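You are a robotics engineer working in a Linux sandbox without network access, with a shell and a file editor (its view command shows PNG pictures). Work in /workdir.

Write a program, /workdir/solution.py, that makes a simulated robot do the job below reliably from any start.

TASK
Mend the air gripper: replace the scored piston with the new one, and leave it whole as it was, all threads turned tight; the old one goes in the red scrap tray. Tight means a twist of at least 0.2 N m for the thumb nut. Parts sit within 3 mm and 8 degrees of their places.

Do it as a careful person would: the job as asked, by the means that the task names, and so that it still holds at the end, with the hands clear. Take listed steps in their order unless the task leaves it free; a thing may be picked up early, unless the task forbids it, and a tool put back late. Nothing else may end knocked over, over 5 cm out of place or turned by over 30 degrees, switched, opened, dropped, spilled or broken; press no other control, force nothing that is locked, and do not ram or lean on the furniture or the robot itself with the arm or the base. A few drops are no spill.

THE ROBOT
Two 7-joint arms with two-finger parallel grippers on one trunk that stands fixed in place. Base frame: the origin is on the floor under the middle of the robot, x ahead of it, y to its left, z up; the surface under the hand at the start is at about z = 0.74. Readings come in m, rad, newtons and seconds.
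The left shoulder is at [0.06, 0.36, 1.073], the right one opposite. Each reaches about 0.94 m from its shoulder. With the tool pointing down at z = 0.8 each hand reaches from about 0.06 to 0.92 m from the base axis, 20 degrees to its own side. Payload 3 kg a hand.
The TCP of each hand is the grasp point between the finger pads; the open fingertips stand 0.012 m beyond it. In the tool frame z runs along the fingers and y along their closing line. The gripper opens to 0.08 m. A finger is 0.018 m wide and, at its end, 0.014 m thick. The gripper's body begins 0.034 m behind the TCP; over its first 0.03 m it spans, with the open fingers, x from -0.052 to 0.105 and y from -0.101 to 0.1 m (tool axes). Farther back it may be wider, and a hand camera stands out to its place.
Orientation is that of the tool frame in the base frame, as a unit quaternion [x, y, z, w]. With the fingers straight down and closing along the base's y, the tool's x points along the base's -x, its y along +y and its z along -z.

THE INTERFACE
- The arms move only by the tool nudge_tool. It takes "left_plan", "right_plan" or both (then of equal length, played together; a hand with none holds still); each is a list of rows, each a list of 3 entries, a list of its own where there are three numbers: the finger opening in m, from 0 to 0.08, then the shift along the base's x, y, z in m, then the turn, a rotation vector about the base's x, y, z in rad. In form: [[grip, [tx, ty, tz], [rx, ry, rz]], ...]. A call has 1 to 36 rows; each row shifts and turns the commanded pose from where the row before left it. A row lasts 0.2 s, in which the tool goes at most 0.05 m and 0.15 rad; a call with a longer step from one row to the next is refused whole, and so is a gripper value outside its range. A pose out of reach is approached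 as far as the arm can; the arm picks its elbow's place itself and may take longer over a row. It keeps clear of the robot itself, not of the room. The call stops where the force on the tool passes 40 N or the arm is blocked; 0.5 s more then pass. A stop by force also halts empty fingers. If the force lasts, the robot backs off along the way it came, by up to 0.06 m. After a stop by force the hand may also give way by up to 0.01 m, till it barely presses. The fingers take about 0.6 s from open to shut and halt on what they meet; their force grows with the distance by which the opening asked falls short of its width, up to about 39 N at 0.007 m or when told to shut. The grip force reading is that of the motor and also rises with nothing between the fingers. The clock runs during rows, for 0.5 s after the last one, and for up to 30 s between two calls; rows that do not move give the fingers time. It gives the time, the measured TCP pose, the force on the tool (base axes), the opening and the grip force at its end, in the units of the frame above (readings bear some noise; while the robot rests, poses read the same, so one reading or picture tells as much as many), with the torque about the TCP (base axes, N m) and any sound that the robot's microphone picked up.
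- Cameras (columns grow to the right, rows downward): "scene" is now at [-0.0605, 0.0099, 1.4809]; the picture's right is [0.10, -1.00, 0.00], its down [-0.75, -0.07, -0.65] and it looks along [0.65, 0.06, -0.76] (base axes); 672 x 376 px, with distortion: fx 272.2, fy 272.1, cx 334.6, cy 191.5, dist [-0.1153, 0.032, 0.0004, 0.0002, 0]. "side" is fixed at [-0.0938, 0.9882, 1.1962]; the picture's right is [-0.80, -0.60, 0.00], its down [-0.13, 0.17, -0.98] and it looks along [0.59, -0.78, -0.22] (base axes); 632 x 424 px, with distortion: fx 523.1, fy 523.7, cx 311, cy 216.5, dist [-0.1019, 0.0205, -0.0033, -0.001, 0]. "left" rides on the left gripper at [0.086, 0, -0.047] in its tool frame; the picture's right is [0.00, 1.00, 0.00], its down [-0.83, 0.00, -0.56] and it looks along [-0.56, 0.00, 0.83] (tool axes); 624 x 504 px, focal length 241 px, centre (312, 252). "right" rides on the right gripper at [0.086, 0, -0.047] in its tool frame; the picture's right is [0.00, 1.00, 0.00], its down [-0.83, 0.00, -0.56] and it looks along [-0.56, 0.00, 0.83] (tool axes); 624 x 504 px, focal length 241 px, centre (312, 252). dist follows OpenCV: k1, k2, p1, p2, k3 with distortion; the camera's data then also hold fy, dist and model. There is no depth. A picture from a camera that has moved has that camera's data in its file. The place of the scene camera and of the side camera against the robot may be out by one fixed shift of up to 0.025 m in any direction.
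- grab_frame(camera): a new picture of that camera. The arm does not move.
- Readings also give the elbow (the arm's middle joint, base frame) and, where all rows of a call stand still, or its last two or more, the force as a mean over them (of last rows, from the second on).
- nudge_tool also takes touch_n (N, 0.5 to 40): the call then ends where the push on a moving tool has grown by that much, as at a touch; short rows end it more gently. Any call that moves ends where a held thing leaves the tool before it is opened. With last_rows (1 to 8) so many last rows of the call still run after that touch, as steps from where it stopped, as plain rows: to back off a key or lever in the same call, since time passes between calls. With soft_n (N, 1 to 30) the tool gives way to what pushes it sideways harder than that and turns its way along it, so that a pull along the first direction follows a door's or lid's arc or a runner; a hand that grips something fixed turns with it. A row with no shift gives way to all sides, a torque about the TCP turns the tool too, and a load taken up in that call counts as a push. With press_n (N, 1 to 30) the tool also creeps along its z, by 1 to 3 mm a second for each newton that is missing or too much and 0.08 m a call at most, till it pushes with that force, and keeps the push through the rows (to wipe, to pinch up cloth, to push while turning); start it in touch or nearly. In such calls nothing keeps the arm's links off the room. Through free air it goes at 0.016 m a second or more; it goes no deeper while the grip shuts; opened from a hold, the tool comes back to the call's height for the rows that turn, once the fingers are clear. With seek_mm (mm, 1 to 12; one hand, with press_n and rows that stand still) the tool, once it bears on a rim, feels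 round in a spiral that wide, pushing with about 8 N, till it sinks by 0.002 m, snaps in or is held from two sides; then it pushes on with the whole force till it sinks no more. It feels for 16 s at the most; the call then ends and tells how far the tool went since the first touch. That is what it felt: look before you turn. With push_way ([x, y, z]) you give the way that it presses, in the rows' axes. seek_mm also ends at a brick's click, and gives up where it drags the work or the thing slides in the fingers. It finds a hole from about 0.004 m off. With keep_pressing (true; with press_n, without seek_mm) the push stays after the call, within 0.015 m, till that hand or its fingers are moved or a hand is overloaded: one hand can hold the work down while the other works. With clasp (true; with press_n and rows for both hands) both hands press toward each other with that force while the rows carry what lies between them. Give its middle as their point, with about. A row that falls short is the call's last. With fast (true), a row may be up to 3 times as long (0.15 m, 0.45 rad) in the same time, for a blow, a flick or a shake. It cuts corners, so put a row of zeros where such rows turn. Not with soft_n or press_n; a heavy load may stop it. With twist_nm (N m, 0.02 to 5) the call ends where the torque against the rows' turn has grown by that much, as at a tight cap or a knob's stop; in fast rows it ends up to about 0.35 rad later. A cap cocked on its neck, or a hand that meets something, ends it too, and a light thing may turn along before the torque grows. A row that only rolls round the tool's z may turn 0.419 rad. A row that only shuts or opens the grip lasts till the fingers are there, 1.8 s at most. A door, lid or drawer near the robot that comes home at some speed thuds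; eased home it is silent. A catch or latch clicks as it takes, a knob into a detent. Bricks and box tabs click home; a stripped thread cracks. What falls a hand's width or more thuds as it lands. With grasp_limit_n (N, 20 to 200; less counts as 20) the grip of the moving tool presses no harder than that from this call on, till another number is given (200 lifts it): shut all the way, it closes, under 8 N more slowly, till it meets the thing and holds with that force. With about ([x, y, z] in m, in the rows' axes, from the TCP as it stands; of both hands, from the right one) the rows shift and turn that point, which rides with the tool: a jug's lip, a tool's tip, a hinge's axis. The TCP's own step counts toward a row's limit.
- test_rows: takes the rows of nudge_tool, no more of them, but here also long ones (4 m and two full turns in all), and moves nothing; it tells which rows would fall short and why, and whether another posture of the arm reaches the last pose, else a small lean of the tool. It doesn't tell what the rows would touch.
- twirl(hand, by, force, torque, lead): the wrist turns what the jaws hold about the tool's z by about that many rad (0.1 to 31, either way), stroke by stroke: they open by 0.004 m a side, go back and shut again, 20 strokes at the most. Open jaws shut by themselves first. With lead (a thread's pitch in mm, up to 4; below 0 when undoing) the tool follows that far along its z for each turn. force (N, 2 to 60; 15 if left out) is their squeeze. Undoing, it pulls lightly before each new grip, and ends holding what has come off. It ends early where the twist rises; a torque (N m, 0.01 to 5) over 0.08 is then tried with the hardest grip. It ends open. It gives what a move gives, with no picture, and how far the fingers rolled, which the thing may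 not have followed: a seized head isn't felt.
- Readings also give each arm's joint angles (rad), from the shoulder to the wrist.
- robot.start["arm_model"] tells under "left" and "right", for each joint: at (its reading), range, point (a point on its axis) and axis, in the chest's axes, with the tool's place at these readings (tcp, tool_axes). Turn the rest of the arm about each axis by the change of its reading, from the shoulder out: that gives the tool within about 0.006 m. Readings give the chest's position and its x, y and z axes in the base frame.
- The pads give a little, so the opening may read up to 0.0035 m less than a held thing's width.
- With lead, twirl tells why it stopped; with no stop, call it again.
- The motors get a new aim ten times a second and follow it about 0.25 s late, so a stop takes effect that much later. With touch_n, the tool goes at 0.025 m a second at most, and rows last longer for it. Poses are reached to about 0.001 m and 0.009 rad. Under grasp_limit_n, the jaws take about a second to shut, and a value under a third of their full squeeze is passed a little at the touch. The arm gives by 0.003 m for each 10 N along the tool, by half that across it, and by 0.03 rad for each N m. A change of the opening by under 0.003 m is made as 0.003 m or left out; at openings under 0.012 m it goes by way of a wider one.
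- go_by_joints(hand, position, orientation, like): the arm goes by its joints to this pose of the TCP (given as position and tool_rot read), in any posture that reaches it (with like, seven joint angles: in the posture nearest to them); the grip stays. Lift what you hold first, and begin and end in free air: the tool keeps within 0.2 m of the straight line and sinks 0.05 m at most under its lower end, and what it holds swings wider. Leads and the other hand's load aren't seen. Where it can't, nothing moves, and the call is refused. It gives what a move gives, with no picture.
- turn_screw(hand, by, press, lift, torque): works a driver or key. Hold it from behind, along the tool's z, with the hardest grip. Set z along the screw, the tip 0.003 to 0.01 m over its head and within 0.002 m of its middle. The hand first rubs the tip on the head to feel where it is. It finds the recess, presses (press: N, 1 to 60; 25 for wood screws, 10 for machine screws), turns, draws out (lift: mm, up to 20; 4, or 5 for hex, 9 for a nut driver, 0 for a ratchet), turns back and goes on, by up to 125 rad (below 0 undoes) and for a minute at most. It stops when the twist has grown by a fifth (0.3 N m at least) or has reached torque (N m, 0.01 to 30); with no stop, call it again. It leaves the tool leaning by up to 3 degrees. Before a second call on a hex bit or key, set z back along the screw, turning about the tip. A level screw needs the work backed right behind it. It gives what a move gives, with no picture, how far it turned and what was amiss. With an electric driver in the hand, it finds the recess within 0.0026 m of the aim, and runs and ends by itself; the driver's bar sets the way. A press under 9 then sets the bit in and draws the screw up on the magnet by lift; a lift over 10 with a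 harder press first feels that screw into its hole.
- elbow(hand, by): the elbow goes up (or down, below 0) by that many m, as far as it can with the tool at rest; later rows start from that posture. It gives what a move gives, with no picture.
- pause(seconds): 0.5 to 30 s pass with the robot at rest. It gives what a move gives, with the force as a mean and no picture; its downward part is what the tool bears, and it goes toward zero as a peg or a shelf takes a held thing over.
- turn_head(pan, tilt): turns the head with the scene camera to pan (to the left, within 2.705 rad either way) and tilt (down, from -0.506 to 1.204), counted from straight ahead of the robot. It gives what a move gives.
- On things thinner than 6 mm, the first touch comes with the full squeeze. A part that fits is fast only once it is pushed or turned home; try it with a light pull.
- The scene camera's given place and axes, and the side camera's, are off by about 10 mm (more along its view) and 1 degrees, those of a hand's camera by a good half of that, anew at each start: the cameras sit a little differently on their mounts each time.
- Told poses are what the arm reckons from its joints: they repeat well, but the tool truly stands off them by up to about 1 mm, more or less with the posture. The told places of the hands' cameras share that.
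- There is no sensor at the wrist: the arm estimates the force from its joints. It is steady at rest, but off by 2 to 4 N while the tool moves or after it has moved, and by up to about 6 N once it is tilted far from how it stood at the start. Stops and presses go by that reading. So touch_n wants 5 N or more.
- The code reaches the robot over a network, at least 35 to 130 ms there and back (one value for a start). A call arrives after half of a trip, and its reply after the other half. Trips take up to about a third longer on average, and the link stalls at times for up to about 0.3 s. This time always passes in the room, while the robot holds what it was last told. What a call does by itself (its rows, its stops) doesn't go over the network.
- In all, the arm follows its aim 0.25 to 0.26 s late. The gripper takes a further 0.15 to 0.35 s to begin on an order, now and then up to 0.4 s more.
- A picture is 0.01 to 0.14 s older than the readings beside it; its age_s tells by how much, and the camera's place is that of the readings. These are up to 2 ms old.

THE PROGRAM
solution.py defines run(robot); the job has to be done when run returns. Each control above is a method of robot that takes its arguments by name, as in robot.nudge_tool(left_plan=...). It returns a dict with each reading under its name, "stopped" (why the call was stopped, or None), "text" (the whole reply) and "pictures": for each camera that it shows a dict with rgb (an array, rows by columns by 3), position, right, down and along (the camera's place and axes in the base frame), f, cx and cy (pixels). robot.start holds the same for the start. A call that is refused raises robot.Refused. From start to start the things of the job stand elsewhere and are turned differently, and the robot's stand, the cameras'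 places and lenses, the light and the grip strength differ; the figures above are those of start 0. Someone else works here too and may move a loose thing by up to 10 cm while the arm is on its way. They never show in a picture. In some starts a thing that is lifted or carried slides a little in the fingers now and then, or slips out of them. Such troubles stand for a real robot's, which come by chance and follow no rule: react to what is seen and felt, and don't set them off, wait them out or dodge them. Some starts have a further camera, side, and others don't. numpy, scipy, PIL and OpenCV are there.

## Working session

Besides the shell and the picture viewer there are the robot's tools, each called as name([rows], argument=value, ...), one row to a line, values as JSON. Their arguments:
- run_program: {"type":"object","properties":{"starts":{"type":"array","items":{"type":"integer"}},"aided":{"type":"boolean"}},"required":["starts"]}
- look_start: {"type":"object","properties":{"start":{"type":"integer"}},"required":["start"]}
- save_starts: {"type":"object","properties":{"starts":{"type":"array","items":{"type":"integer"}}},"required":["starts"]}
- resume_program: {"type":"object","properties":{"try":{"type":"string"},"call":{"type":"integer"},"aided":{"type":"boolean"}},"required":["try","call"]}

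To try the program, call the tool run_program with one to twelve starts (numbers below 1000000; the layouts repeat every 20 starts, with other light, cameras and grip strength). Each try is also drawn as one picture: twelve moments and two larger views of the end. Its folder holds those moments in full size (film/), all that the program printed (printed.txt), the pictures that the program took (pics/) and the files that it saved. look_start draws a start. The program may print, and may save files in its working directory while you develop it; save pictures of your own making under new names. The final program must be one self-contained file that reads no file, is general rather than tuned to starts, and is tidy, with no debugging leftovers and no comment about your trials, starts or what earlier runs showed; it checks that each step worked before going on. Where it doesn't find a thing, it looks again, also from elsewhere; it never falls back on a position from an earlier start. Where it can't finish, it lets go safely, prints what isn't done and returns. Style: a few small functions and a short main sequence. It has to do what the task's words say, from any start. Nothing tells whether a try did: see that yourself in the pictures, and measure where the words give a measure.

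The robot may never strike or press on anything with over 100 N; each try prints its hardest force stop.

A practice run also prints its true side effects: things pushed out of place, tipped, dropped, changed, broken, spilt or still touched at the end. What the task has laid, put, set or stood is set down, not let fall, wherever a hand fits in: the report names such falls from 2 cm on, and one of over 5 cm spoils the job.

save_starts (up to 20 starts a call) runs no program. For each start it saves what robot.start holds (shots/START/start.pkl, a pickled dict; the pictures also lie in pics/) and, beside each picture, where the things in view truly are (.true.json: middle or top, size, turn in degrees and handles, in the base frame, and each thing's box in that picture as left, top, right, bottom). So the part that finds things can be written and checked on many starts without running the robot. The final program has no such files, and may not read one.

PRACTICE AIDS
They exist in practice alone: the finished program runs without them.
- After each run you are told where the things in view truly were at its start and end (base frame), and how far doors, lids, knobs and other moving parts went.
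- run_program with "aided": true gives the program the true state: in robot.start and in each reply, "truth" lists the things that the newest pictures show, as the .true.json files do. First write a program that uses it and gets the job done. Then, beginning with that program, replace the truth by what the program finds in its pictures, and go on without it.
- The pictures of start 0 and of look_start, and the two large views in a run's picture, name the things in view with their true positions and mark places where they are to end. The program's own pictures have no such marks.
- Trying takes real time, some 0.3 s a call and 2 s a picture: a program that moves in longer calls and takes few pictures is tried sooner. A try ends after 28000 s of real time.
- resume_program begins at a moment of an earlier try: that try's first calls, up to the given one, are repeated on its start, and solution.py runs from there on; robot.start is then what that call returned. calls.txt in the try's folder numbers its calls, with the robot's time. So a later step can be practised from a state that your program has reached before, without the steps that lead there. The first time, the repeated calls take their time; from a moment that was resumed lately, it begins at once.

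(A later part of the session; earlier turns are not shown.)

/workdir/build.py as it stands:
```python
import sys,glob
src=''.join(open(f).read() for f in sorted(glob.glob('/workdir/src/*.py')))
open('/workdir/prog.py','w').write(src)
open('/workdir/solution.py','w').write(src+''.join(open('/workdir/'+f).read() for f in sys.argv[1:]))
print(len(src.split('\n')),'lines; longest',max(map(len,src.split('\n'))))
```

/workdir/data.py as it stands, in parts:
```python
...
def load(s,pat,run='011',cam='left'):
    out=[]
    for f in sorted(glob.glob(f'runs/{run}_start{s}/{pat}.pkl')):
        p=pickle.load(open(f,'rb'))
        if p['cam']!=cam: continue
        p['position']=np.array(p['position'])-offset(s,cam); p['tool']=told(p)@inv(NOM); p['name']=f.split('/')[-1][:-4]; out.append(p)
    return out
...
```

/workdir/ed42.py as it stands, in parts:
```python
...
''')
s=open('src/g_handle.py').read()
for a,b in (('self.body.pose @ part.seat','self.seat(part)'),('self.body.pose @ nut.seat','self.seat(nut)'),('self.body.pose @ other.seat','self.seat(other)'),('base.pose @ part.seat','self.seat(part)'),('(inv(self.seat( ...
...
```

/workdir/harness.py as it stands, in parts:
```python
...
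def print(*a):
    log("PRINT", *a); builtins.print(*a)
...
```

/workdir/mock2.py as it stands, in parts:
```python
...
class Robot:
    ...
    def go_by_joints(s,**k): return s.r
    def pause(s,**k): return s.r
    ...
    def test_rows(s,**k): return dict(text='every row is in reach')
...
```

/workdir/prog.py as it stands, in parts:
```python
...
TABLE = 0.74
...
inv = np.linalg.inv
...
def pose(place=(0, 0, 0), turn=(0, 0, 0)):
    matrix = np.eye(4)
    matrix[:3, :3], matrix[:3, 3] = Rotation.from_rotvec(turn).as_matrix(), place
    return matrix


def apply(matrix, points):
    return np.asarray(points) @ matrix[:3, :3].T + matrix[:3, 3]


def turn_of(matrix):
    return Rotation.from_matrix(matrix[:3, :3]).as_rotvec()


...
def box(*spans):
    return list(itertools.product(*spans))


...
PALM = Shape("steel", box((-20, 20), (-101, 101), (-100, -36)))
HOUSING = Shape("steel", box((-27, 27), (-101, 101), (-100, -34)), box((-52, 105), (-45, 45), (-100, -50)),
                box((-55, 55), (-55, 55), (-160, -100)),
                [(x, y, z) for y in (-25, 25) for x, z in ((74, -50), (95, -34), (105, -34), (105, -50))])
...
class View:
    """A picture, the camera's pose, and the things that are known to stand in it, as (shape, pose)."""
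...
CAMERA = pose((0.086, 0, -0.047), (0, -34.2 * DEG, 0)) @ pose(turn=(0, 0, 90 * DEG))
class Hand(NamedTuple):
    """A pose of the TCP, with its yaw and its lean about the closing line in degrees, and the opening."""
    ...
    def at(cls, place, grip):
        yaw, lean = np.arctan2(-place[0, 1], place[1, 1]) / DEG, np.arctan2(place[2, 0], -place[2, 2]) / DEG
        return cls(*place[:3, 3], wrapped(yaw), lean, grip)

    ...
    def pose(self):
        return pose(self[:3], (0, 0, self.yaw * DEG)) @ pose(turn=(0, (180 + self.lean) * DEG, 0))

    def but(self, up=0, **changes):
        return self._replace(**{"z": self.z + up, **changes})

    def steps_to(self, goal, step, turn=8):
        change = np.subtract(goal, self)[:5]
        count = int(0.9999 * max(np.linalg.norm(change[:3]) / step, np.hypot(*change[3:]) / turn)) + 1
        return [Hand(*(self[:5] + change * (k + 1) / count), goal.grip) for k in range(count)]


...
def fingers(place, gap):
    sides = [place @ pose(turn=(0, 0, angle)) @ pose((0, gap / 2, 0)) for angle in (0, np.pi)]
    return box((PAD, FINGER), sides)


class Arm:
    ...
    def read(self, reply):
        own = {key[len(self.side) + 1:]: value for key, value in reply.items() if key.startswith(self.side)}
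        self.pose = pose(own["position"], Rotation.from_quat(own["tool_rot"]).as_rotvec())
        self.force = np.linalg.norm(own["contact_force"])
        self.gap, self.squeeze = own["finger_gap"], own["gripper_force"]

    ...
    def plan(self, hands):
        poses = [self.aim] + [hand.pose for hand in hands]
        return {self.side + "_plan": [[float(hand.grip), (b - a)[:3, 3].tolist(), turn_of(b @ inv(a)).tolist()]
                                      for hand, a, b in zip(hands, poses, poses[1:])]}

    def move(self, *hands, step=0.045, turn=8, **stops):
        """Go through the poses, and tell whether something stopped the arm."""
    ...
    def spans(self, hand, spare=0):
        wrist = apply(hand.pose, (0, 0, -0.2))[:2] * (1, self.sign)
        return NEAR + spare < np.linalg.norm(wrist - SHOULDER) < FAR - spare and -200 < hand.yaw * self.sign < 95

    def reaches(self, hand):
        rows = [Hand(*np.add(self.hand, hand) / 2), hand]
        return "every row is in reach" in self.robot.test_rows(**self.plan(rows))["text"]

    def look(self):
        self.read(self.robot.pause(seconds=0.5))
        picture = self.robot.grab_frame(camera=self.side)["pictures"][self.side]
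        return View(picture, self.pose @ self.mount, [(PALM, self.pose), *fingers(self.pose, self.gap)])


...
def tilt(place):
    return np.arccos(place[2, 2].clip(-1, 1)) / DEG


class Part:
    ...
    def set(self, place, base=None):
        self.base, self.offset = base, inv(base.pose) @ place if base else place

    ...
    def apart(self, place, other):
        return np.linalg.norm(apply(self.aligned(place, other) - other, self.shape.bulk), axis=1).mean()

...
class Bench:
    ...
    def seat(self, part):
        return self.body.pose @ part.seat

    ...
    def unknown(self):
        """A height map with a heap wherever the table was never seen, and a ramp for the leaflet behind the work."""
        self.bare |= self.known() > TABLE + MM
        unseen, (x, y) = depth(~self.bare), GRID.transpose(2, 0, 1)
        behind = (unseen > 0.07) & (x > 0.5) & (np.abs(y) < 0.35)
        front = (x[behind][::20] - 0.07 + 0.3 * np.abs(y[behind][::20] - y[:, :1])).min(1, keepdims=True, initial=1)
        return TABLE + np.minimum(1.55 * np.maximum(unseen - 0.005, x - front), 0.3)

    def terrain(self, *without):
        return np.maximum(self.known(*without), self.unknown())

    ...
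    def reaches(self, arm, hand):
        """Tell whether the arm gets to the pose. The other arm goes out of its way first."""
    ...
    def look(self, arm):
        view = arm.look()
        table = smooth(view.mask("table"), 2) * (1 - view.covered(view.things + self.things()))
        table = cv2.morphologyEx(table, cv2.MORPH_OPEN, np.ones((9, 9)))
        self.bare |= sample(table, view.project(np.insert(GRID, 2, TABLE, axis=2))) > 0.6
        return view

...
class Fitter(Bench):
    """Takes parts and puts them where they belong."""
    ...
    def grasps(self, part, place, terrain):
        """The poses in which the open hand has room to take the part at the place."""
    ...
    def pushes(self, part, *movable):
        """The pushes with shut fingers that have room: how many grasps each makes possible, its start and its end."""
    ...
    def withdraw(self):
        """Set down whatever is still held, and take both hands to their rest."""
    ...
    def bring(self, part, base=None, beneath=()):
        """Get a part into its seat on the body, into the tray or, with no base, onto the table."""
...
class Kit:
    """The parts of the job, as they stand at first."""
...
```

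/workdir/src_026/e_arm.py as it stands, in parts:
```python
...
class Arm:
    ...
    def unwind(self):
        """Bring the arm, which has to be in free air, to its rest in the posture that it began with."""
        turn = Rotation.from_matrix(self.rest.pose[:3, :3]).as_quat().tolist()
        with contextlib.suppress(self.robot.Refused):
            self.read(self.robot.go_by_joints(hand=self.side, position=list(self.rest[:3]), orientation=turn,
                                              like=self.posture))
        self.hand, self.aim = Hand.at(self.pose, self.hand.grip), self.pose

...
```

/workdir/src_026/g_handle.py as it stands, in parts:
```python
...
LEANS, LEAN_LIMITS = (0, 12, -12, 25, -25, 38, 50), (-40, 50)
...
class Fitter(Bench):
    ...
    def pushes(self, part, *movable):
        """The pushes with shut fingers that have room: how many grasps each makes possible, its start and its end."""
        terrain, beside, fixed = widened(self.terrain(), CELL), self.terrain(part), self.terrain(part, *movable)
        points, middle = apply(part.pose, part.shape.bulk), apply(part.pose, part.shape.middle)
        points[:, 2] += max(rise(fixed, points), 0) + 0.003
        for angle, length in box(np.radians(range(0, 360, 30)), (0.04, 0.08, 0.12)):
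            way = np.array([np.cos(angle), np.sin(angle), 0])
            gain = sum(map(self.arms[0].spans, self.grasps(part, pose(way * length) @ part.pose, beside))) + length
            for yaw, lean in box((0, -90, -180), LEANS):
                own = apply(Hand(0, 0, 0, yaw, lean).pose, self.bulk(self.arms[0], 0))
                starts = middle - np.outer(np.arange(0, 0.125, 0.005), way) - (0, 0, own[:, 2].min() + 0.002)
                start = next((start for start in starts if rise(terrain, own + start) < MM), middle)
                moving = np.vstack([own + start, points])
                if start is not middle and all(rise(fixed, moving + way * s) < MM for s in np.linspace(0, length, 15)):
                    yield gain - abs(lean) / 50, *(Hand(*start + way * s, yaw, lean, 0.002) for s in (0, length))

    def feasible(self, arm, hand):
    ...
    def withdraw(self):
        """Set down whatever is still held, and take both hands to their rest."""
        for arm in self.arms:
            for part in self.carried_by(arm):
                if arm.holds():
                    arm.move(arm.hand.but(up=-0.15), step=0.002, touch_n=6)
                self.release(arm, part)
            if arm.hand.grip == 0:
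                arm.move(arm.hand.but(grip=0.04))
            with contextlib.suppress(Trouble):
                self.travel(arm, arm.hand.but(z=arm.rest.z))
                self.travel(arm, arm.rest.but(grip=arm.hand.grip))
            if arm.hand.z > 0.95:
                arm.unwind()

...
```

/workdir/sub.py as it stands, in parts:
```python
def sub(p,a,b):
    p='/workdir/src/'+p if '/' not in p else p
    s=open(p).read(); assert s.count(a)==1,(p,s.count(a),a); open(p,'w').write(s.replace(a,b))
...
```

```bash
cd /workdir; for s in 140 146; do echo == $s; n=$(grep -n '^BRING' runs/031_start$s/log.txt | tail -1 | cut -d: -f1); tail -n +$n runs/031_start$s/log.txt | grep -v '^   pic\|^  fit\|unwind\|UNWOUND' | cut -c1-260 | sed -n "$([ $s = 140 ] && echo 54,90 || echo 52,100)p"; done
```

```text
== 140
    . c746 t=1201.5 l p=[370.6 80.6 760.0] e=[0.6 0.6 8.2] y-90 l-27 F=[-0 -2 -0] gap=20.8 sq=52  STOP stopped in row 12 (left hand): the force on the tool changed by as muc
  lowered ok short -1.8
    . c747 t=1202.8 l p=[370.6 80.6 760.0] e=[0.0 0.0 0.0] y-90 l-27 F=[-1 -2 -1] gap=40.8 sq=0  
  examine thumb nut [371 80 751]
    . c749 t=1206.5 l p=[370.6 80.4 829.6] e=[-0.0 0.2 0.1] y0 l0 F=[-1 -0 -1] gap=79.8 sq=0  
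    . c753 t=1211.1 l p=[370.8 80.0 829.7] e=[0.2 -0.2 0.2] y-90 l0 F=[-0 -1 -1] gap=79.8 sq=0  
  anyhow 0.85 thumb nut at [371 84 752] h149 t91 ERR [-0.1 0.1 -0.7] true y-90.0 t90
  examined -> 0.85 thumb nut at [371 84 752] h149 t91 ERR [-0.1 0.1 -0.7] true y-90.0 t90
 found thumb nut at [371 84 752] h149 t91 ERR [-0.1 0.1 -0.7] true y-90.0 t90
  STOCK thumb nut: []
    . c757 t=1218.3 l p=[379.2 84.3 801.2] e=[-0.7 0.2 -0.2] y-0 l50 F=[-2 -1 -2] gap=44.9 sq=0  
    . c758 t=1221.0 l p=[380.0 83.6 755.9] e=[0.1 -0.5 1.0] y-0 l50 F=[0 0 -2] gap=44.9 sq=0  
    . c759 t=1222.8 l p=[380.4 82.9 755.7] e=[0.5 -1.2 0.8] y-0 l50 F=[-1 0 -2] gap=24.3 sq=52  
    . c761 t=1225.2 l p=[379.7 85.0 790.5] e=[-0.2 0.9 -0.9] y-0 l50 F=[-1 1 -4] gap=24.3 sq=52  
    . c762 t=1228.9 l p=[369.5 80.6 771.7] e=[-0.5 0.6 -0.4] y-91 l-27 F=[-0 -1 -1] gap=24.4 sq=52  
  hold ok 1.33 vs 1.44 by 0.0 thumb nut at [369 79 762] h-90 t13 ERR [0.5 0.1 -0.1] true y-133.0 t13
    . c765 t=1233.0 l p=[369.5 80.0 762.1] e=[-0.5 0.0 10.0] y-91 l-27 F=[1 -1 0] gap=24.4 sq=52  STOP stopped in row 9 (left hand): the force on the tool changed by as much
  lowered ok short -0.0
    . c766 t=1234.2 l p=[369.4 80.0 762.1] e=[-0.1 0.0 0.0] y-90 l-28 F=[1 -1 1] gap=44.5 sq=0  
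  examine thumb nut [369 79 752]
    . c768 t=1237.0 l p=[369.6 79.5 859.5] e=[0.1 0.8 28.8] y0 l0 F=[1 0 0] gap=80.0 sq=0  STOP None
PRINT Trying again: the left hand was stopped on its way, or has lost its load.
    . c769 t=1238.2 l p=[369.5 80.9 863.4] e=[-0.1 1.4 -236.6] y-41 l-12 F=[1 0 1] gap=80.0 sq=0  STOP None
    . c770 t=1239.4 r p=[350.5 -600.0 1099.8] e=[0.5 0.0 -0.2] y0 l0 F=[2 1 -1] gap=80.0 sq=0  
    . c771 t=1240.5 r p=[350.5 -600.0 1099.8] e=[0.5 0.0 -0.2] y0 l0 F=[2 1 -1] gap=80.0 sq=0  
  examine thumb nut [369 79 752]
    . c773 t=1242.5 r p=[350.8 -600.0 1100.1] e=[0.8 0.0 0.1] y0 l0 F=[2 1 -2] gap=80.0 sq=0  
   test_rows: left hand would fall short: row 1, 2 (row 1: joint 6, 7 at its end (1 is at the shoulder); short by 0.014 m and 0.349 rad; another posture of the arm reaches the last pose)
    . c775 t=1244.0 l p=[367.1 125.6 881.3] e=[17.1 -474.4 -218.7] y0 l0 F=[-1 -1 -2] gap=80.0 sq=0  STOP None
PRINT Trying again: the left hand was stopped on its way, or has lost its load.
    . c776 t=1245.1 l p=[367.2 125.4 885.4] e=[0.1 -0.2 -214.6] y-38 l-12 F=[-0 0 -1] gap=80.0 sq=0  STOP None
    . c777 t=1246.3 r p=[350.6 -600.3 1100.1] e=[0.6 -0.3 0.1] y0 l0 F=[2 1 -2] gap=80.0 sq=0  
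    . c778 t=1247.4 r p=[350.1 -600.3 1100.2] e=[0.1 -0.3 0.2] y0 l0 F=[1 1 -2] gap=80.0 sq=0  
  examine thumb nut [369 79 752]
    . c780 t=1249.4 r p=[350.1 -600.3 1100.2] e=[0.1 -0.3 0.2] y0 l0 F=[2 1 -2] gap=80.0 sq=0  
   test_rows: left hand would fall short: row 1, 2 (row 1: joint 6, 7 at its end (1 is at the shoulder); short by 0.033 m and 0.332 rad; another posture of the arm reaches the last pose)
    . c782 t=1250.6 l p=[365.8 149.2 893.7] e=[15.8 -450.8 -206.3] y0 l0 F=[-0 -1 -0] gap=80.0 sq=0  STOP None
== 146
  anyhow 0.74 jaw at [381 -92 758] h-86 t91 ERR [-1.0 -0.5 -0.7] true y-177.0 t91
  examined -> 0.74 jaw at [381 -92 758] h-86 t91 ERR [-1.0 -0.5 -0.7] true y-177.0 t91
 found jaw at [381 -92 758] h-86 t91 ERR [-1.0 -0.5 -0.7] true y-177.0 t91
  examine jaw [381 -92 758]
    . c332 t=612.6 l p=[381.2 -92.4 853.2] e=[0.2 0.0 -1.0] y0 l0 F=[0 -0 1] gap=80.1 sq=0  
    . c336 t=617.4 l p=[381.7 -91.5 853.8] e=[0.7 0.9 -0.4] y-90 l0 F=[-0 -0 0] gap=80.1 sq=0  
  examined -> 0.84 jaw at [381 -92 758] h-86 t91 ERR [-0.7 -0.4 -0.6] true y-177.0 t91
 found jaw at [381 -92 758] h-86 t91 ERR [-0.7 -0.4 -0.6] true y-177.0 t91
  STOCK jaw: ['new piston']
  examine new piston [438 31 770]
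    . c340 t=622.5 l p=[439.2 31.4 860.0] e=[1.0 0.7 -0.2] y0 l0 F=[-0 -1 -1] gap=80.1 sq=0  
    . c344 t=627.3 l p=[438.7 31.0 860.4] e=[0.5 0.3 0.2] y-90 l0 F=[-0 -0 -0] gap=80.1 sq=0  
  examined -> 0.71 new piston at [439 30 770] h-1 t0 ERR [-0.3 -0.8 -0.0] true y-68.0 t0
 found new piston at [439 30 770] h-0 t0 ERR [-0.3 -0.8 0.0] true y-68.0 t0
    . c348 t=632.9 l p=[368.1 -93.0 793.8] e=[-0.3 0.1 -0.2] y-176 l50 F=[1 -0 2] gap=44.1 sq=0  
    . c349 t=635.4 l p=[368.8 -92.5 754.8] e=[0.4 0.6 -0.1] y-176 l50 F=[1 -0 2] gap=44.1 sq=0  
    . c350 t=637.3 l p=[368.5 -92.7 754.8] e=[0.1 0.4 -0.1] y-176 l50 F=[1 0 0] gap=23.8 sq=38  
    . c352 t=638.9 l p=[368.7 -92.3 765.9] e=[0.3 0.8 -0.1] y-176 l50 F=[2 0 -3] gap=23.8 sq=37  
    . c353 t=642.9 l p=[360.7 89.5 801.7] e=[0.7 -0.5 -0.3] y-89 l-40 F=[-1 -3 -4] gap=23.8 sq=38  
  hold ok 1.55 vs 1.55 by 0.0 jaw at [361 93 789] h-0 t1 ERR [-0.2 0.3 -0.1] true y91.0 t1
    . c356 t=647.5 l p=[360.6 89.4 792.1] e=[0.6 -0.6 10.1] y-89 l-40 F=[1 -2 -3] gap=23.8 sq=38  STOP stopped in row 10 (left hand): the force on the tool changed by as muc
  lowered ok short 0.1
    . c357 t=648.9 l p=[360.6 89.3 792.2] e=[0.0 -0.1 0.1] y-89 l-40 F=[2 -2 -0] gap=43.7 sq=0  
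  examine jaw [360 94 779]
    . c359 t=655.2 l p=[359.6 93.6 865.6] e=[-0.9 0.1 -9.4] y0 l0 F=[1 -0 -1] gap=79.8 sq=0  STOP None
PRINT Trying again: the left hand was stopped on its way, or has lost its load.
    . c360 t=656.4 l p=[358.5 95.2 868.4] e=[-1.1 1.6 -231.6] y-7 l-4 F=[0 -0 -1] gap=79.8 sq=0  STOP None
    . c361 t=657.7 r p=[350.2 -600.0 1099.9] e=[0.2 0.0 -0.1] y0 l0 F=[1 2 1] gap=80.1 sq=0  
    . c362 t=658.9 r p=[350.2 -600.0 1099.9] e=[0.2 0.0 -0.1] y0 l0 F=[1 2 1] gap=80.1 sq=0  
  examine jaw [360 94 779]
    . c364 t=661.0 r p=[350.2 -600.0 1099.9] e=[0.2 0.0 -0.1] y0 l0 F=[1 2 1] gap=80.1 sq=0  
   test_rows: left hand would fall short: row 1, 2 (row 1: joint 5, 6 at its end (1 is at the shoulder); short by 0.004 m and 0.07 rad; another posture of the arm reaches the last pose)
    . c366 t=662.6 l p=[357.3 140.5 886.7] e=[7.3 -459.5 -213.3] y0 l0 F=[-0 -2 -1] gap=79.8 sq=0  STOP None
PRINT Trying again: the left hand was stopped on its way, or has lost its load.
    . c367 t=663.9 l p=[357.0 141.0 888.3] e=[-0.3 0.5 -211.7] y-7 l-4 F=[-0 0 -1] gap=79.8 sq=0  STOP None
    . c368 t=665.1 r p=[350.1 -600.1 1099.9] e=[0.1 -0.1 -0.1] y0 l0 F=[2 0 -1] gap=80.1 sq=0  
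    . c369 t=666.3 r p=[350.1 -600.1 1099.9] e=[0.1 -0.1 -0.1] y0 l0 F=[2 0 -1] gap=80.1 sq=0  
  examine jaw [360 94 779]
    . c371 t=668.4 r p=[350.2 -600.0 1099.9] e=[0.2 0.0 -0.1] y0 l0 F=[2 0 -1] gap=80.1 sq=0  
   test_rows: left hand would fall short: row 1, 2 (row 1: joint 5, 6 at its end (1 is at the shoulder); short by 0.02 m and 0.07 rad; another posture of the arm reaches the last pose)
    . c373 t=669.7 l p=[356.2 168.1 899.1] e=[6.2 -431.9 -200.9] y0 l0 F=[0 -1 -1] gap=79.8 sq=0  STOP None
PRINT Trying again: the left hand was stopped on its way, or has lost its load.
    . c374 t=671.0 l p=[355.4 168.3 900.7] e=[-0.8 0.2 -199.3] y-6 l-5 F=[0 -0 -0] gap=79.8 sq=0  STOP None
    . c375 t=672.2 r p=[350.2 -600.0 1099.9] e=[0.2 0.0 -0.1] y0 l0 F=[0 2 0] gap=80.1 sq=0  
    . c376 t=673.4 r p=[350.2 -600.0 1099.9] e=[0.2 0.0 -0.1] y0 l0 F=[0 2 0] gap=80.1 sq=0  
  examine jaw [360 94 779]
    . c378 t=675.5 r p=[350.1 -600.1 1099.9] e=[0.1 -0.1 -0.1] y0 l0 F=[0 2 1] gap=80.1 sq=0  
   test_rows: left hand would fall short: row 1, 2 (row 1: joint 5, 6 at its end (1 is at the shoulder); short by 0.03 m and 0.07 rad; another posture of the arm reaches the last pose)
    . c380 t=676.9 l p=[354.2 187.1 907.2] e=[4.2 -412.9 -192.8] y0 l0 F=[1 -1 -2] gap=79.8 sq=0  STOP None
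```

```bash
cd /workdir; sed -n 353,362p runs/031_start146/calls.txt; python3 - <<'EOF'
import pickle,numpy as np
s=pickle.load(open('/workdir/shots/15/start.pkl','rb'))
print(s['arm_model']['left'])
EOF
cat > probe.py <<'EOF'


def run(robot):
    arm = Arm.__new__(Arm); arm.robot, arm.side, arm.sign = robot, 'left', 1
    arm.read(robot.start); arm.aim, arm.hand = arm.pose, Hand.at(arm.pose, min(arm.gap, 0.08))
    J = lambda: robot.pause(seconds=0.5)['left_joint angles']
    print('at', np.round(arm.hand, 3), J(), robot.start['left_elbow'])
    def test(tag, *hands):
        path = [arm.hand]
        for h in hands: path += path[-1].steps_to(h, 0.045)
        print(tag, robot.test_rows(**arm.plan(path))['text'][:230])
    h = arm.hand
    test('up', h.but(z=1.1))
    test('up 0.95', h.but(z=0.95))
    test('unlean', h.but(z=0.875), h.but(z=0.875, lean=0))
    test('unlean, yaw', h.but(z=0.875), h.but(z=0.875, lean=0), h.but(z=0.875, lean=0, yaw=0))
    test('both', h.but(z=0.875), h.but(z=0.875, lean=0, yaw=0))
    path = [h.but(z=0.875)] + h.but(z=0.875).steps_to(h.but(z=0.875, lean=0, yaw=0), 0.04)
    for p in path:
        r = arm.move(p); print(r, np.round(arm.hand, 3), J())
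        if r: break
    h = arm.hand
    test('up', h.but(z=1.1))
    for by in (0.05, -0.1, -0.1):
        r = robot.elbow(hand='left', by=by); arm.read(r); print('elbow', by, r['left_elbow'], r['left_joint angles'], r['left_position'])
        test('up', h.but(z=1.1))
EOF
python3 build.py probe.py
```

```text
353 642.9 s nudge_tool
354 644.0 s pause
355 644.2 s grab_frame
356 647.5 s nudge_tool
357 648.9 s nudge_tool
358 649.0 s test_rows
359 655.2 s nudge_tool
360 656.4 s nudge_tool
361 657.7 s nudge_tool
362 658.9 s nudge_tool
{'at': [0.10681, 0.03019, 0.04032, 2.11167, -0.0014, 0.99955, 0.14748], 'range': [[-2.86234, 2.86234], [-1.72788, 1.72788], [-2.86234, 2.86234], [0.10472, 3.03687], [-2.86234, 2.86234], [-0.57596, 3.12414], [-3.64774, 2.07694]], 'point': [[0.06, 0.36, 0.0], [0.06, 0.36, 0.0], [0.0695, 0.359, 0.3159], [0.1511, 0.3469, 0.3134], [0.5147, 0.2928, 0.1752], [0.5147, 0.2928, 0.1752], [0.6018, 0.2798, 0.0683]], 'axis': [[0.0, 0.0, -1.0], [0.1067, 0.9943, 0.0], [-0.0301, 0.0032, -0.9995], [0.1467, 0.9892, -0.0012], [-0.8322, 0.1241, 0.5405], [0.1475, 0.9891, 0.0], [-0.0003, 0.0, 1.0]], 'slides': [False, False, False, False, False, False, False], 'tcp': [0.6018, 0.2798, -0.0317], 'tool_axes': [[-1.0, 0.0005, -0.0003], [0.0005, 1.0, 0.0], [0.0003, 0.0, -1.0]]}
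1047 lines; longest 119
```

resume_program(try="031_start146", call=357, aided=true)

```text
start 146: the program ran to its end; ended at 686 s after 41 calls; force stops 0; side effects: none; picture: runs/032_start146/film.png
truly, at the start (base frame, m): new piston middle [0.439, 0.031, 0.77], turned -68.0 degrees; guide plate middle [0.62, -0.05, 0.813], turned -90.0 degrees; brass wedge middle [0.62, -0.05, 0.82], turned -90.0 degrees; gripper jaw middle [0.62, -0.081, 0.847], turned -90.0 degrees; gripper jaw middle [0.62, -0.02, 0.847], turned 90.0 degrees; cover plate middle [0.62, -0.05, 0.834], turned -90.0 degrees; thumb nut middle [0.62, 0.02, 0.848], turned -90.0 degrees; thumb nut middle [0.62, -0.12, 0.848], turned -90.0 degrees; scrap top [0.61, -0.39, 0.744], turned -90.0 degrees; leaflet middle [0.787, -0.041, 0.873], turned -87.0 degrees; red scrap tray middle [0.61, -0.39, 0.757], turned -90.0 degrees
truly, at the end (base frame, m): new piston middle [0.439, 0.031, 0.77], turned -68.0 degrees; guide plate middle [0.62, -0.05, 0.813], turned -90.0 degrees; brass wedge middle [0.62, -0.05, 0.82], turned -90.0 degrees; gripper jaw middle [0.62, -0.081, 0.847], turned -90.0 degrees; gripper jaw middle [0.361, 0.093, 0.779], turned 91.0 degrees; cover plate middle [0.451, 0.194, 0.744], turned -90.0 degrees; thumb nut middle [0.56, 0.21, 0.75], turned -92.0 degrees; thumb nut middle [0.441, -0.21, 0.75], turned -92.0 degrees; scrap top [0.61, -0.39, 0.744], turned -90.0 degrees; leaflet middle [0.787, -0.041, 0.873], turned -87.0 degrees
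at [ 3.6000e-01  8.9000e-02  7.9200e-01 -8.9004e+01 -3.9917e+01  4.4000e-02] [-0.389, 0.695, 0.578, 2.726, -0.948, -0.419, -0.574] [0.313, 0.4148, 1.2721]
up every row is in reach
up 0.95 every row is in reach
unlean every row is in reach
unlean, yaw every row is in reach
both every row is in reach
False [ 3.6000e-01  8.9000e-02  8.7500e-01 -8.9004e+01 -3.9917e+01  4.4000e-02] [-0.995, 0.714, 1.133, 2.784, -1.222, -0.065, -0.318]
False [ 3.6000e-01  8.9000e-02  8.7500e-01 -8.2157e+01 -3.6846e+01  4.4000e-02] [-0.784, 0.447, 1.012, 2.815, -1.121, -0.265, -0.162]
False [ 3.6000e-01  8.9000e-02  8.7500e-01 -7.5311e+01 -3.3776e+01  4.4000e-02] [-0.644, 0.305, 0.953, 2.859, -0.935, -0.33, -0.119]
False [ 3.6000e-01  8.9000e-02  8.7500e-01 -6.8464e+01 -3.0705e+01  4.4000e-02] [-0.567, 0.209, 0.953, 2.887, -0.789, -0.323, -0.047]
False [ 3.6000e-01  8.9000e-02  8.7500e-01 -6.1618e+01 -2.7635e+01  4.4000e-02] [-0.494, 0.126, 0.962, 2.906, -0.651, -0.29, 0.031]
False [ 3.6000e-01  8.9000e-02  8.7500e-01 -5.4771e+01 -2.4564e+01  4.4000e-02] [-0.483, 0.063, 1.005, 2.904, -0.6, -0.223, 0.166]
False [ 3.6000e-01  8.9000e-02  8.7500e-01 -4.7925e+01 -2.1494e+01  4.4000e-02] [-0.576, 0.026, 1.105, 2.868, -0.75, -0.129, 0.445]
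False [  0.36    0.089   0.875 -41.079 -18.423   0.044] [-0.981, 0.094, 1.491, 2.806, -1.031, 0.021, 0.803]
False [  0.36    0.089   0.875 -34.232 -15.353   0.044] [-1.082, 0.169, 1.627, 2.787, -0.993, 0.176, 0.885]
False [  0.36    0.089   0.875 -27.386 -12.282   0.044] [-1.091, 0.201, 1.663, 2.773, -0.92, 0.271, 0.953]
False [  0.36    0.089   0.875 -20.539  -9.212   0.044] [-1.068, 0.229, 1.669, 2.752, -0.826, 0.361, 0.998]
False [  0.36    0.089   0.875 -13.693  -6.141   0.044] [-1.03, 0.243, 1.649, 2.731, -0.735, 0.426, 1.044]
False [ 0.36   0.089  0.875 -6.846 -3.071  0.044] [-0.993, 0.26, 1.621, 2.709, -0.649, 0.482, 1.087]
False [0.36  0.089 0.875 0.    0.    0.044] [-0.96, 0.274, 1.595, 2.688, -0.569, 0.529, 1.136]
up every row is in reach
elbow 0.05 [0.162, 0.3649, 1.3829] [-0.984, 0.209, 1.637, 2.698, -0.452, 0.497, 1.054] [0.3601, 0.0896, 0.8748]
up every row is in reach
elbow -0.1 [0.2639, 0.5, 1.287] [-0.941, 0.82, 1.539, 2.615, -1.155, 0.927, 1.518] [0.3609, 0.0893, 0.8754]
up every row is in reach
elbow -0.1 [0.299, 0.5481, 1.1921] [-0.942, 1.182, 1.564, 2.592, -1.367, 1.237, 1.609] [0.3605, 0.0892, 0.8753]
up every row is in reach
```

```bash
cd /workdir; cat > probe.py <<'EOF'


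def run(robot):
    arm = Arm.__new__(Arm); arm.robot, arm.side, arm.sign = robot, 'left', 1
    arm.read(robot.start); arm.aim, arm.hand = arm.pose, Hand.at(arm.pose, min(arm.gap, 0.08))
    np.set_printoptions(suppress=True)
    J = lambda: robot.pause(seconds=0.5)['left_joint angles']
    print('at', np.round(arm.hand, 3), J(), robot.start['left_elbow'])
    def test(tag, *hands):
        path = [arm.hand]
        for h in hands: path += path[-1].steps_to(h, 0.045)
        print(tag, arm.reaches(hands[-1]), robot.test_rows(**arm.plan(path))['text'][:250])
    h = arm.hand
    for z in (0.96, 1.1):
        for lean in (h.lean, -40, -25, 0, 25, 38, 50):
            test(f'up {z} lean {lean}', h.but(z=z, lean=lean))
    for by in (0.1, -0.1, -0.2):
        r = robot.elbow(hand='left', by=by); arm.read(r); print('elbow', by, r['left_elbow'], r['left_joint angles'], r['left_position'])
        test('up', h.but(z=1.1))
    top = Hand(h.x, h.y, 1.1, 0)
    r = robot.go_by_joints(hand='left', position=list(top[:3]), orientation=Rotation.from_matrix(top.pose[:3, :3]).as_quat().tolist(), like=[-0.009, -0.44, -0.054, 2.34, -0.024, 1.241, -0.049])
    print(r['time'], r['left_position'], r['left_joint angles'], r['stopped'], r['text'][-200:])
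EOF
python3 build.py probe.py; n=$(grep -n 'no room to grasp' runs/031_start155/log.txt | head -1 | cut -d: -f1); head -n $n runs/031_start155/log.txt | tail -45 | cut -c1-200
```

```text
1047 lines; longest 119
PRINT Trying again: the left hand was stopped on its way, or has lost its load.
    . c1244 t=2482.1 l p=[569.6 119.4 878.9] e=[0.0 0.1 0.0] y-90 l-0 F=[0 0 -1] gap=20.1 sq=0  
    . c1245 t=2484.3 l p=[569.6 119.4 1100.2] e=[0.0 0.1 0.2] y-90 l-0 F=[1 0 -2] gap=20.1 sq=0  
    . c1246 t=2488.1 l p=[349.7 599.4 1099.4] e=[-0.3 -0.6 -0.6] y0 l0 F=[-0 -0 -3] gap=20.1 sq=0  
  unwind from [-0.34 -0.59 -0.31 2.54 -0.18 1.18 -0.53] t=2488.1
  UNWOUND left [349.9 599.6 1099.9] [-0.03 -0.67 -0.57 2.53 -0.37 1.22 -0.37] t=2489.4 None
    . c1248 t=2490.6 r p=[350.1 -600.0 1099.8] e=[0.1 0.0 -0.2] y0 l0 F=[-0 -0 0] gap=79.4 sq=0  
    . c1249 t=2491.8 r p=[350.1 -600.0 1099.8] e=[0.1 0.0 -0.2] y0 l0 F=[-0 -0 -0] gap=79.4 sq=0  
  unwind from [-0.09 -0.65 -0.53 2.52 -0.33 1.22 -0.41] t=2491.8
  UNWOUND right [349.9 -600.3 1099.7] [-0.02 -0.67 -0.58 2.52 -0.37 1.23 -0.36] t=2492.7 None
  examine thumb nut [570 119 871]
    . c1251 t=2493.9 r p=[350.0 -600.0 1099.7] e=[0.0 0.0 -0.3] y0 l0 F=[-1 0 -1] gap=79.4 sq=0  
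    . c1253 t=2498.6 l p=[569.4 120.8 950.1] e=[-0.2 1.7 0.9] y0 l0 F=[-1 -0 -1] gap=80.0 sq=0  
   pic 198 c1255
    . c1257 t=2504.1 l p=[569.9 118.8 948.5] e=[0.3 -0.3 -0.7] y-90 l0 F=[0 -1 -2] gap=80.0 sq=0  
   pic 199 c1259
  fit 0.29 moved 7.4 thumb nut at [562 119 871] h1 t0 ERR [-7.7 -29.4 108.0] true y90.0 t180
  fit 0.23 moved 3.2 thumb nut at [573 120 849] h-0 t0 ERR [2.6 -27.7 86.5] true y90.0 t180
  anyhow 0.62 thumb nut at [571 149 759] h-91 t179 ERR [0.6 1.3 -4.4] true y90.0 t180
  examined -> 0.62 thumb nut at [571 149 759] h-91 t179 ERR [0.6 1.3 -4.4] true y90.0 t180
 found thumb nut at [571 149 759] h-96 t179 ERR [0.6 1.3 -4.4] true y90.0 t180
  examine thumb nut [571 149 758]
    . c1261 t=2511.1 l p=[570.5 149.3 896.4] e=[-0.1 -0.0 -0.9] y0 l0 F=[-2 -1 -1] gap=80.0 sq=0  
   pic 200 c1263
    . c1265 t=2516.0 l p=[570.6 148.6 838.9] e=[-0.0 -0.7 -0.1] y-90 l0 F=[-0 1 -2] gap=80.0 sq=0  
   pic 201 c1267
  fit 0.73 moved 3.8 thumb nut at [569 148 762] h-97 t179 ERR [-0.6 -0.2 -1.1] true y90.0 t180
  fit 0.28 moved 9.3 thumb nut at [566 111 851] h-1 t0 ERR [-4.0 -37.1 88.3] true y90.0 t180
  examined -> 0.73 thumb nut at [569 148 762] h-97 t179 ERR [-0.6 -0.2 -1.1] true y90.0 t180
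 found thumb nut at [569 148 762] h-102 t179 ERR [-0.6 -0.2 -1.1] true y90.0 t180
  STOCK thumb nut: []
BRING thumb nut -> None t=2517.1 c1267 wall=3232
  examine thumb nut [569 148 762]
    . c1269 t=2521.2 l p=[570.0 148.1 900.0] e=[0.6 0.3 -0.5] y0 l0 F=[-0 2 -2] gap=80.0 sq=0  
   pic 202 c1271
    . c1273 t=2526.1 l p=[569.7 147.5 839.8] e=[0.3 -0.3 -0.4] y-90 l0 F=[-0 -0 -3] gap=80.0 sq=0  
   pic 203 c1275
  fit 0.72 moved 0.3 thumb nut at [569 148 762] h-103 t179 ERR [-0.6 -0.2 -0.8] true y90.0 t180
  fit 0.22 moved 2.3 thumb nut at [572 118 849] h1 t0 ERR [2.0 -29.6 85.9] true y90.0 t180
  examined -> 0.72 thumb nut at [569 148 762] h-103 t179 ERR [-0.6 -0.2 -0.8] true y90.0 t180
 found thumb nut at [569 148 762] h-107 t179 ERR [-0.6 -0.2 -0.8] true y90.0 t180
  MAKE_ROOM thumb nut: []
  PUSHED False 0 thumb nut at [569 148 762] h-107 t179 ERR [-0.6 -0.2 -0.8] true y90.0 t180
  PUSHED False 0 thumb nut at [569 148 762] h-107 t179 ERR [-0.6 -0.2 -0.8] true y90.0 t180
PRINT Trying again: there is no room to grasp or push the thumb nut.
```

resume_program(try="031_start146", call=359, aided=true)

```text
start 146: the program ran to its end; ended at 668 s after 39 calls; force stops 0; side effects: none; picture: runs/033_start146/film.png
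truly, at the start (base frame, m): new piston middle [0.439, 0.031, 0.77], turned -68.0 degrees; guide plate middle [0.62, -0.05, 0.813], turned -90.0 degrees; brass wedge middle [0.62, -0.05, 0.82], turned -90.0 degrees; gripper jaw middle [0.62, -0.081, 0.847], turned -90.0 degrees; gripper jaw middle [0.62, -0.02, 0.847], turned 90.0 degrees; cover plate middle [0.62, -0.05, 0.834], turned -90.0 degrees; thumb nut middle [0.62, 0.02, 0.848], turned -90.0 degrees; thumb nut middle [0.62, -0.12, 0.848], turned -90.0 degrees; scrap top [0.61, -0.39, 0.744], turned -90.0 degrees; leaflet middle [0.787, -0.041, 0.873], turned -87.0 degrees; red scrap tray middle [0.61, -0.39, 0.757], turned -90.0 degrees
truly, at the end (base frame, m): new piston middle [0.439, 0.031, 0.77], turned -68.0 degrees; guide plate middle [0.62, -0.05, 0.813], turned -90.0 degrees; brass wedge middle [0.62, -0.05, 0.82], turned -90.0 degrees; gripper jaw middle [0.62, -0.081, 0.847], turned -90.0 degrees; gripper jaw middle [0.361, 0.093, 0.779], turned 91.0 degrees; cover plate middle [0.451, 0.194, 0.744], turned -90.0 degrees; thumb nut middle [0.56, 0.21, 0.75], turned -92.0 degrees; thumb nut middle [0.441, -0.21, 0.75], turned -92.0 degrees; scrap top [0.61, -0.39, 0.744], turned -90.0 degrees
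 by 0.037 m and 0.0 rad; another posture of the arm reaches the last pose)
up 1.1 lean -40 False left hand would fall short: row 5, 6, 7 (row 5: joint 5, 6 at its end (1 is at the shoulder); short by 0.034 m and 0.087 rad; another posture of the arm reaches the last pose)
up 1.1 lean -25 False left hand would fall short: row 2, 3, 4, 5, 6, 7 (row 2: joint 5, 6 at its end (1 is at the shoulder); short by 0.021 m and 0.017 rad; another posture of the arm reaches the last pose)
up 1.1 lean 0 False left hand would fall short: row 2, 3, 4, 5, 6, 7 (row 2: joint 5, 6 at its end (1 is at the shoulder); short by 0.038 m and 0.017 rad; another posture of the arm reaches the last pose)
up 1.1 lean 25 False left hand would fall short: row 2, 3, 4, 5, 6, 7 (row 2: joint 5, 6 at its end (1 is at the shoulder); short by 0.039 m and 0.087 rad; another posture of the arm reaches the last pose)
up 1.1 lean 38 False left hand would fall short: row 2, 3, 4, 5, 6, 7 (row 2: joint 5, 6 at its end (1 is at the shoulder); short by 0.039 m and 0.122 rad; another posture of the arm reaches the last pose)
up 1.1 lean 50 False left hand would fall short: row 2, 3, 4, 5, 6, 7, 8 (row 2: joint 5, 6 at its end (1 is at the shoulder); short by 0.033 m and 0.14 rad; another posture of the arm reaches the last pose)
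elbow 0.1 [0.211, 0.2488, 1.3401] [0.49, 0.365, 0.328, 2.182, 2.859, -0.576, -2.239] [0.3593, 0.0938, 0.8651]
up False left hand would fall short: row 2, 3, 4, 5, 6, 7 (row 2: joint 5, 6 at its end (1 is at the shoulder); short by 0.037 m and 0.0 rad; another posture of the arm reaches the last pose)
elbow -0.1 [0.211, 0.2488, 1.3401] [0.49, 0.365, 0.328, 2.182, 2.859, -0.576, -2.239] [0.3593, 0.0938, 0.8651]
up False left hand would fall short: row 2, 3, 4, 5, 6, 7 (row 2: joint 5, 6 at its end (1 is at the shoulder); short by 0.037 m and 0.0 rad; another posture of the arm reaches the last pose)
elbow -0.2 [0.211, 0.2488, 1.3401] [0.49, 0.365, 0.328, 2.182, 2.859, -0.576, -2.239] [0.3593, 0.0938, 0.8651]
up False left hand would fall short: row 2, 3, 4, 5, 6, 7 (row 2: joint 5, 6 at its end (1 is at the shoulder); short by 0.037 m and 0.0 rad; another posture of the arm reaches the last pose)
667.8 [0.3595, 0.0943, 1.1002] [0.148, -0.548, 0.51, 2.464, 0.283, 1.182, 0.485] None 8, 1.187, -0.475]
right_elbow: [-0.0621, -0.364, 1.376]
chest position: [-0.0002, 0.0002, 1.0729]
chest axes: [[1.0, 0.0, 0.0001], [0.0, 1.0, 0.0], [-0.0001, 0.0, 1.0]]
head pan, tilt: [-0.298, 0.885]
```

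```bash
cd /workdir; python3 build.py >/dev/null; cat > t45.py <<'EOF'
import pickle,numpy as np,prog as S
from scipy.optimize import least_squares
np.set_printoptions(suppress=True,precision=3,linewidth=160)
m=pickle.load(open('/workdir/shots/15/start.pkl','rb'))['arm_model']['left']
T0=np.eye(4); T0[:3,:3]=np.array(m['tool_axes']).T; T0[:3,3]=m['tcp']
def fk(q):
    T=np.eye(4)
    for a,p,ax,v in zip(m['at'],m['point'],m['axis'],q):
        T=T@S.pose(p)@S.pose(turn=np.array(ax)/np.linalg.norm(ax)*(v-a))@S.pose(-np.array(p))
    return S.pose((0,0,1.073))@T@T0
def ik(T,q0,w=0.01):
    r=least_squares(lambda q:np.r_[(fk(q)-T)[:3,3],0.3*S.turn_of(fk(q)@S.inv(T)),w*(q-q0)*0.1],q0); return r.x
bulk=np.vstack([S.HOUSING.bulk]+[S.apply(p,s.bulk) for s,p in S.fingers(S.pose(),0.08)])
def show(a,b):
    for t in np.linspace(0,1,11):
        T=fk(a+(b-a)*t); print(f'{t:.1f}',T[:3,3],'lowest %.3f'%S.apply(T,bulk)[:,2].min(),'tilt %.0f'%(180-S.tilt(T)))
a=np.array([0.49, 0.365, 0.328, 2.182, 2.859, -0.576, -2.239]); b=np.array([0.148, -0.548, 0.51, 2.464, 0.283, 1.182, 0.485]); show(a,b)
home=np.array([-0.009, -0.44, -0.054, 2.34, -0.024, 1.241, -0.049])
a2=ik(S.Hand(0.5,0.05,0.77,-60).pose,a); print(a2); b2=ik(S.Hand(0.5,0.05,1.1,-60).pose,home); print(b2); show(a2,b2)
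EOF
timeout 100 python3 t45.py
cat > t46.py <<'EOF'
import pickle,glob,sys,time,numpy as np,prog as S
np.set_printoptions(suppress=True,precision=3,linewidth=160)
run,last,idx=sys.argv[1],int(sys.argv[2]),int(sys.argv[3])
class Robot:
    start=pickle.load(open('/workdir/shots/15/start.pkl','rb'))
kit=S.Kit(); f=S.Fitter(Robot(),kit)
for n in list(range(1,last+1))[::2]+[last]:
    d=pickle.load(open(f'runs/{run}/{n:03d}.pkl','rb'))
    for p,P in zip(kit.parts,d['poses']): p.base,p.offset=None,P
    v=S.View(d,d['camera'],[(S.PALM,d['tool']),*S.fingers(d['tool'],d['gap'])])
    f.look(type('A',(),{'look':lambda s:v})()); f.unknown()
part=kit.parts[idx]; print(part.name,part.pose[:3,3],S.tilt(part.pose))
t=time.time(); G=list(f.grasps(part,part.pose,f.terrain())); print('grasps',[(np.round(h[2:5],3),[a.spans(h) for a in f.arms]) for h in G],time.time()-t)
t=time.time(); P=sorted(f.pushes(part),reverse=True); print('pushes',len(P),time.time()-t)
for g,a,b in P[:12]: print(round(g,2),np.round(a,3),np.round(b[:3],3))
EOF
timeout 400 python3 t46.py 031_start155 203 9; grep -A8 'MAKE_ROOM' runs/031_start155/log.txt | grep -c test_rows
```

```text
0.0 [0.359 0.094 0.865] lowest 0.854 tilt 4
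0.1 [0.427 0.085 0.893] lowest 0.875 tilt 19
0.2 [0.48  0.065 0.937] lowest 0.909 tilt 33
0.3 [0.512 0.037 0.99 ] lowest 0.946 tilt 44
0.4 [0.521 0.008 1.042] lowest 0.991 tilt 51
0.5 [ 0.507 -0.016  1.084] lowest 1.028 tilt 53
0.6 [ 0.478 -0.029  1.11 ] lowest 1.056 tilt 50
0.7 [ 0.442 -0.027  1.12 ] lowest 1.075 tilt 43
0.8 [ 0.407 -0.006  1.116] lowest 1.079 tilt 31
0.9 [0.379 0.035 1.106] lowest 1.081 tilt 17
1.0 [0.36  0.094 1.101] lowest 1.091 tilt 0
[ 0.31   0.978  0.495  1.493  2.57  -0.817 -3.171]
[ 0.331 -0.051  0.278  2.051  0.015  1.139 -0.445]
0.0 [0.5  0.05 0.77] lowest 0.760 tilt 0
0.1 [0.577 0.045 0.803] lowest 0.781 tilt 18
0.2 [0.64  0.026 0.857] lowest 0.829 tilt 33
0.3 [ 0.68  -0.005  0.921] lowest 0.870 tilt 45
0.4 [ 0.691 -0.039  0.985] lowest 0.921 tilt 52
0.5 [ 0.677 -0.069  1.038] lowest 0.970 tilt 54
0.6 [ 0.644 -0.088  1.073] lowest 1.012 tilt 51
0.7 [ 0.602 -0.087  1.091] lowest 1.044 tilt 43
0.8 [ 0.56  -0.063  1.096] lowest 1.069 tilt 31
0.9 [ 0.526 -0.016  1.096] lowest 1.078 tilt 17
1.0 [0.5  0.05 1.1 ] lowest 1.090 tilt 0
thumb nut [0.569 0.148 0.772] 178.60357116609333
grasps [] 0.08631587028503418
pushes 0 9.62998914718628
0
```

```bash
cd /workdir; cat > e9.py <<'EOF'
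from sub import *
sub('src/e_arm.py', '''        """Bring the arm, which has to be in free air, to its rest in the posture that it began with."""
        turn = Rotation.from_matrix(self.rest.pose[:3, :3]).as_quat().tolist()
        with contextlib.suppress(self.robot.Refused):
            self.read(self.robot.go_by_joints(hand=self.side, position=list(self.rest[:3]), orientation=turn,
                                              like=self.posture))
''', '''        """Bring the arm, which has to be in free air, up and to its rest in the posture that it began with."""
        for hand in (self.hand.but(z=self.rest.z, lean=0), self.rest):
            place, turn = hand.pose[:3, 3].tolist(), Rotation.from_matrix(hand.pose[:3, :3]).as_quat().tolist()
            with contextlib.suppress(self.robot.Refused):
                self.read(self.robot.go_by_joints(hand=self.side, position=place, orientation=turn, like=self.posture))
''')
sub('src/g_handle.py', '''            if arm.hand.z > 0.95:
''', '''            if arm.hand.z > TABLE + 0.11:  # this also frees a wrist that has run to the end of its joints
''')
sub('src/g_handle.py', '''            way = np.array([np.cos(angle), np.sin(angle), 0])
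''', '''            way, side = pose(turn=(0, 0, angle))[:3, :2].T
''')
sub('src/g_handle.py', '''            for yaw, lean in box((0, -90, -180), LEANS):
''', '''            for yaw, lean, off in box((0, -90, -180), LEANS, (0, 0.007, -0.007)):
''')
sub('src/g_handle.py', '''                starts = middle - np.outer(np.arange(0, 0.125, 0.005), way) - (0, 0, own[:, 2].min() + 0.002)
''', '''                starts = middle + off * side - np.outer(np.arange(25) * 0.005, way) - (0, 0, own[:, 2].min() + 0.002)
''')
sub('src/g_handle.py', '''                    yield gain - abs(lean) / 50, *(Hand(*start + way * s, yaw, lean, 0.002) for s in (0, length))
''', '''                    merit = gain - abs(lean) / 50 - abs(off) / 0.005
                    yield merit, *(Hand(*start + way * s, yaw, lean, 0.002) for s in (0, length))
''')
EOF
cat sub.py; python3 e9.py; python3 build.py; timeout 400 python3 t46.py 031_start155 203 9
```

```text
def sub(p,a,b):
    p='/workdir/src/'+p if '/' not in p else p
    s=open(p).read(); assert s.count(a)==1,(p,s.count(a),a); open(p,'w').write(s.replace(a,b))
def between(p,a,z,b):
    p='/workdir/src/'+p if '/' not in p else p
    s=open(p).read(); i=s.index(a); j=s.index(z,i); open(p,'w').write(s[:i]+b+s[j:])
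1048 lines; longest 119
thumb nut [0.569 0.148 0.772] 178.60357116609333
grasps [] 0.05434370040893555
pushes 4 16.763393878936768
0.14 [  0.539   0.155   0.776 -90.    -25.      0.002] [0.579 0.155 0.776]
-0.82 [  0.539   0.155   0.776 -90.    -25.      0.002] [0.619 0.155 0.776]
-1.86 [  0.596   0.171   0.776 -90.    -25.      0.002] [0.562 0.151 0.776]
-1.86 [  0.543   0.171   0.776 -90.    -25.      0.002] [0.577 0.151 0.776]
```

```bash
cd /workdir; cat > probe.py <<'EOF'


RUN, CALL = '031_start146', 359
def rebuild(robot):
    import glob
    D = [pickle.load(open(f, 'rb')) for f in sorted(glob.glob(f'/workdir/runs/{RUN}/[0-9]*.pkl'))]
    D = [d for d in D if d['call'] <= CALL]
    real = robot.start
    robot.start = dict(real, pictures=pickle.load(open('/workdir/shots/15/start.pkl', 'rb'))['pictures'])
    kit = Kit(); f = Fitter(robot, kit)
    f.arms[0].mount = inv(D[-1]['tool']) @ D[-1]['camera']; f.arms[1].mount = CAMERA
    f.arms[0].posture = [-0.009, -0.44, -0.054, 2.34, -0.024, 1.241, -0.049]
    for d in D[:8] + D[8::3] + D[-1:]:
        for p, P in zip(kit.parts, d['poses']): p.base, p.offset = None, P
        v = View(d, d['camera'], [(PALM, d['tool']), *fingers(d['tool'], d['gap'])])
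        f.look(type('A', (), {'look': lambda s: v})()); f.unknown()
    for p in kit.parts[2:]:
        if p.apart(p.pose, f.seat(p)) < 0.004: p.set(p.pose, kit.body)
    return kit, f
def _run(robot):
    kit, f = rebuild(robot)
    f.withdraw()
    for part in kit.jaws: f.bring(part)
    f.withdraw()
EOF
python3 build.py harness.py probe.py
```

```text
1048 lines; longest 119
```

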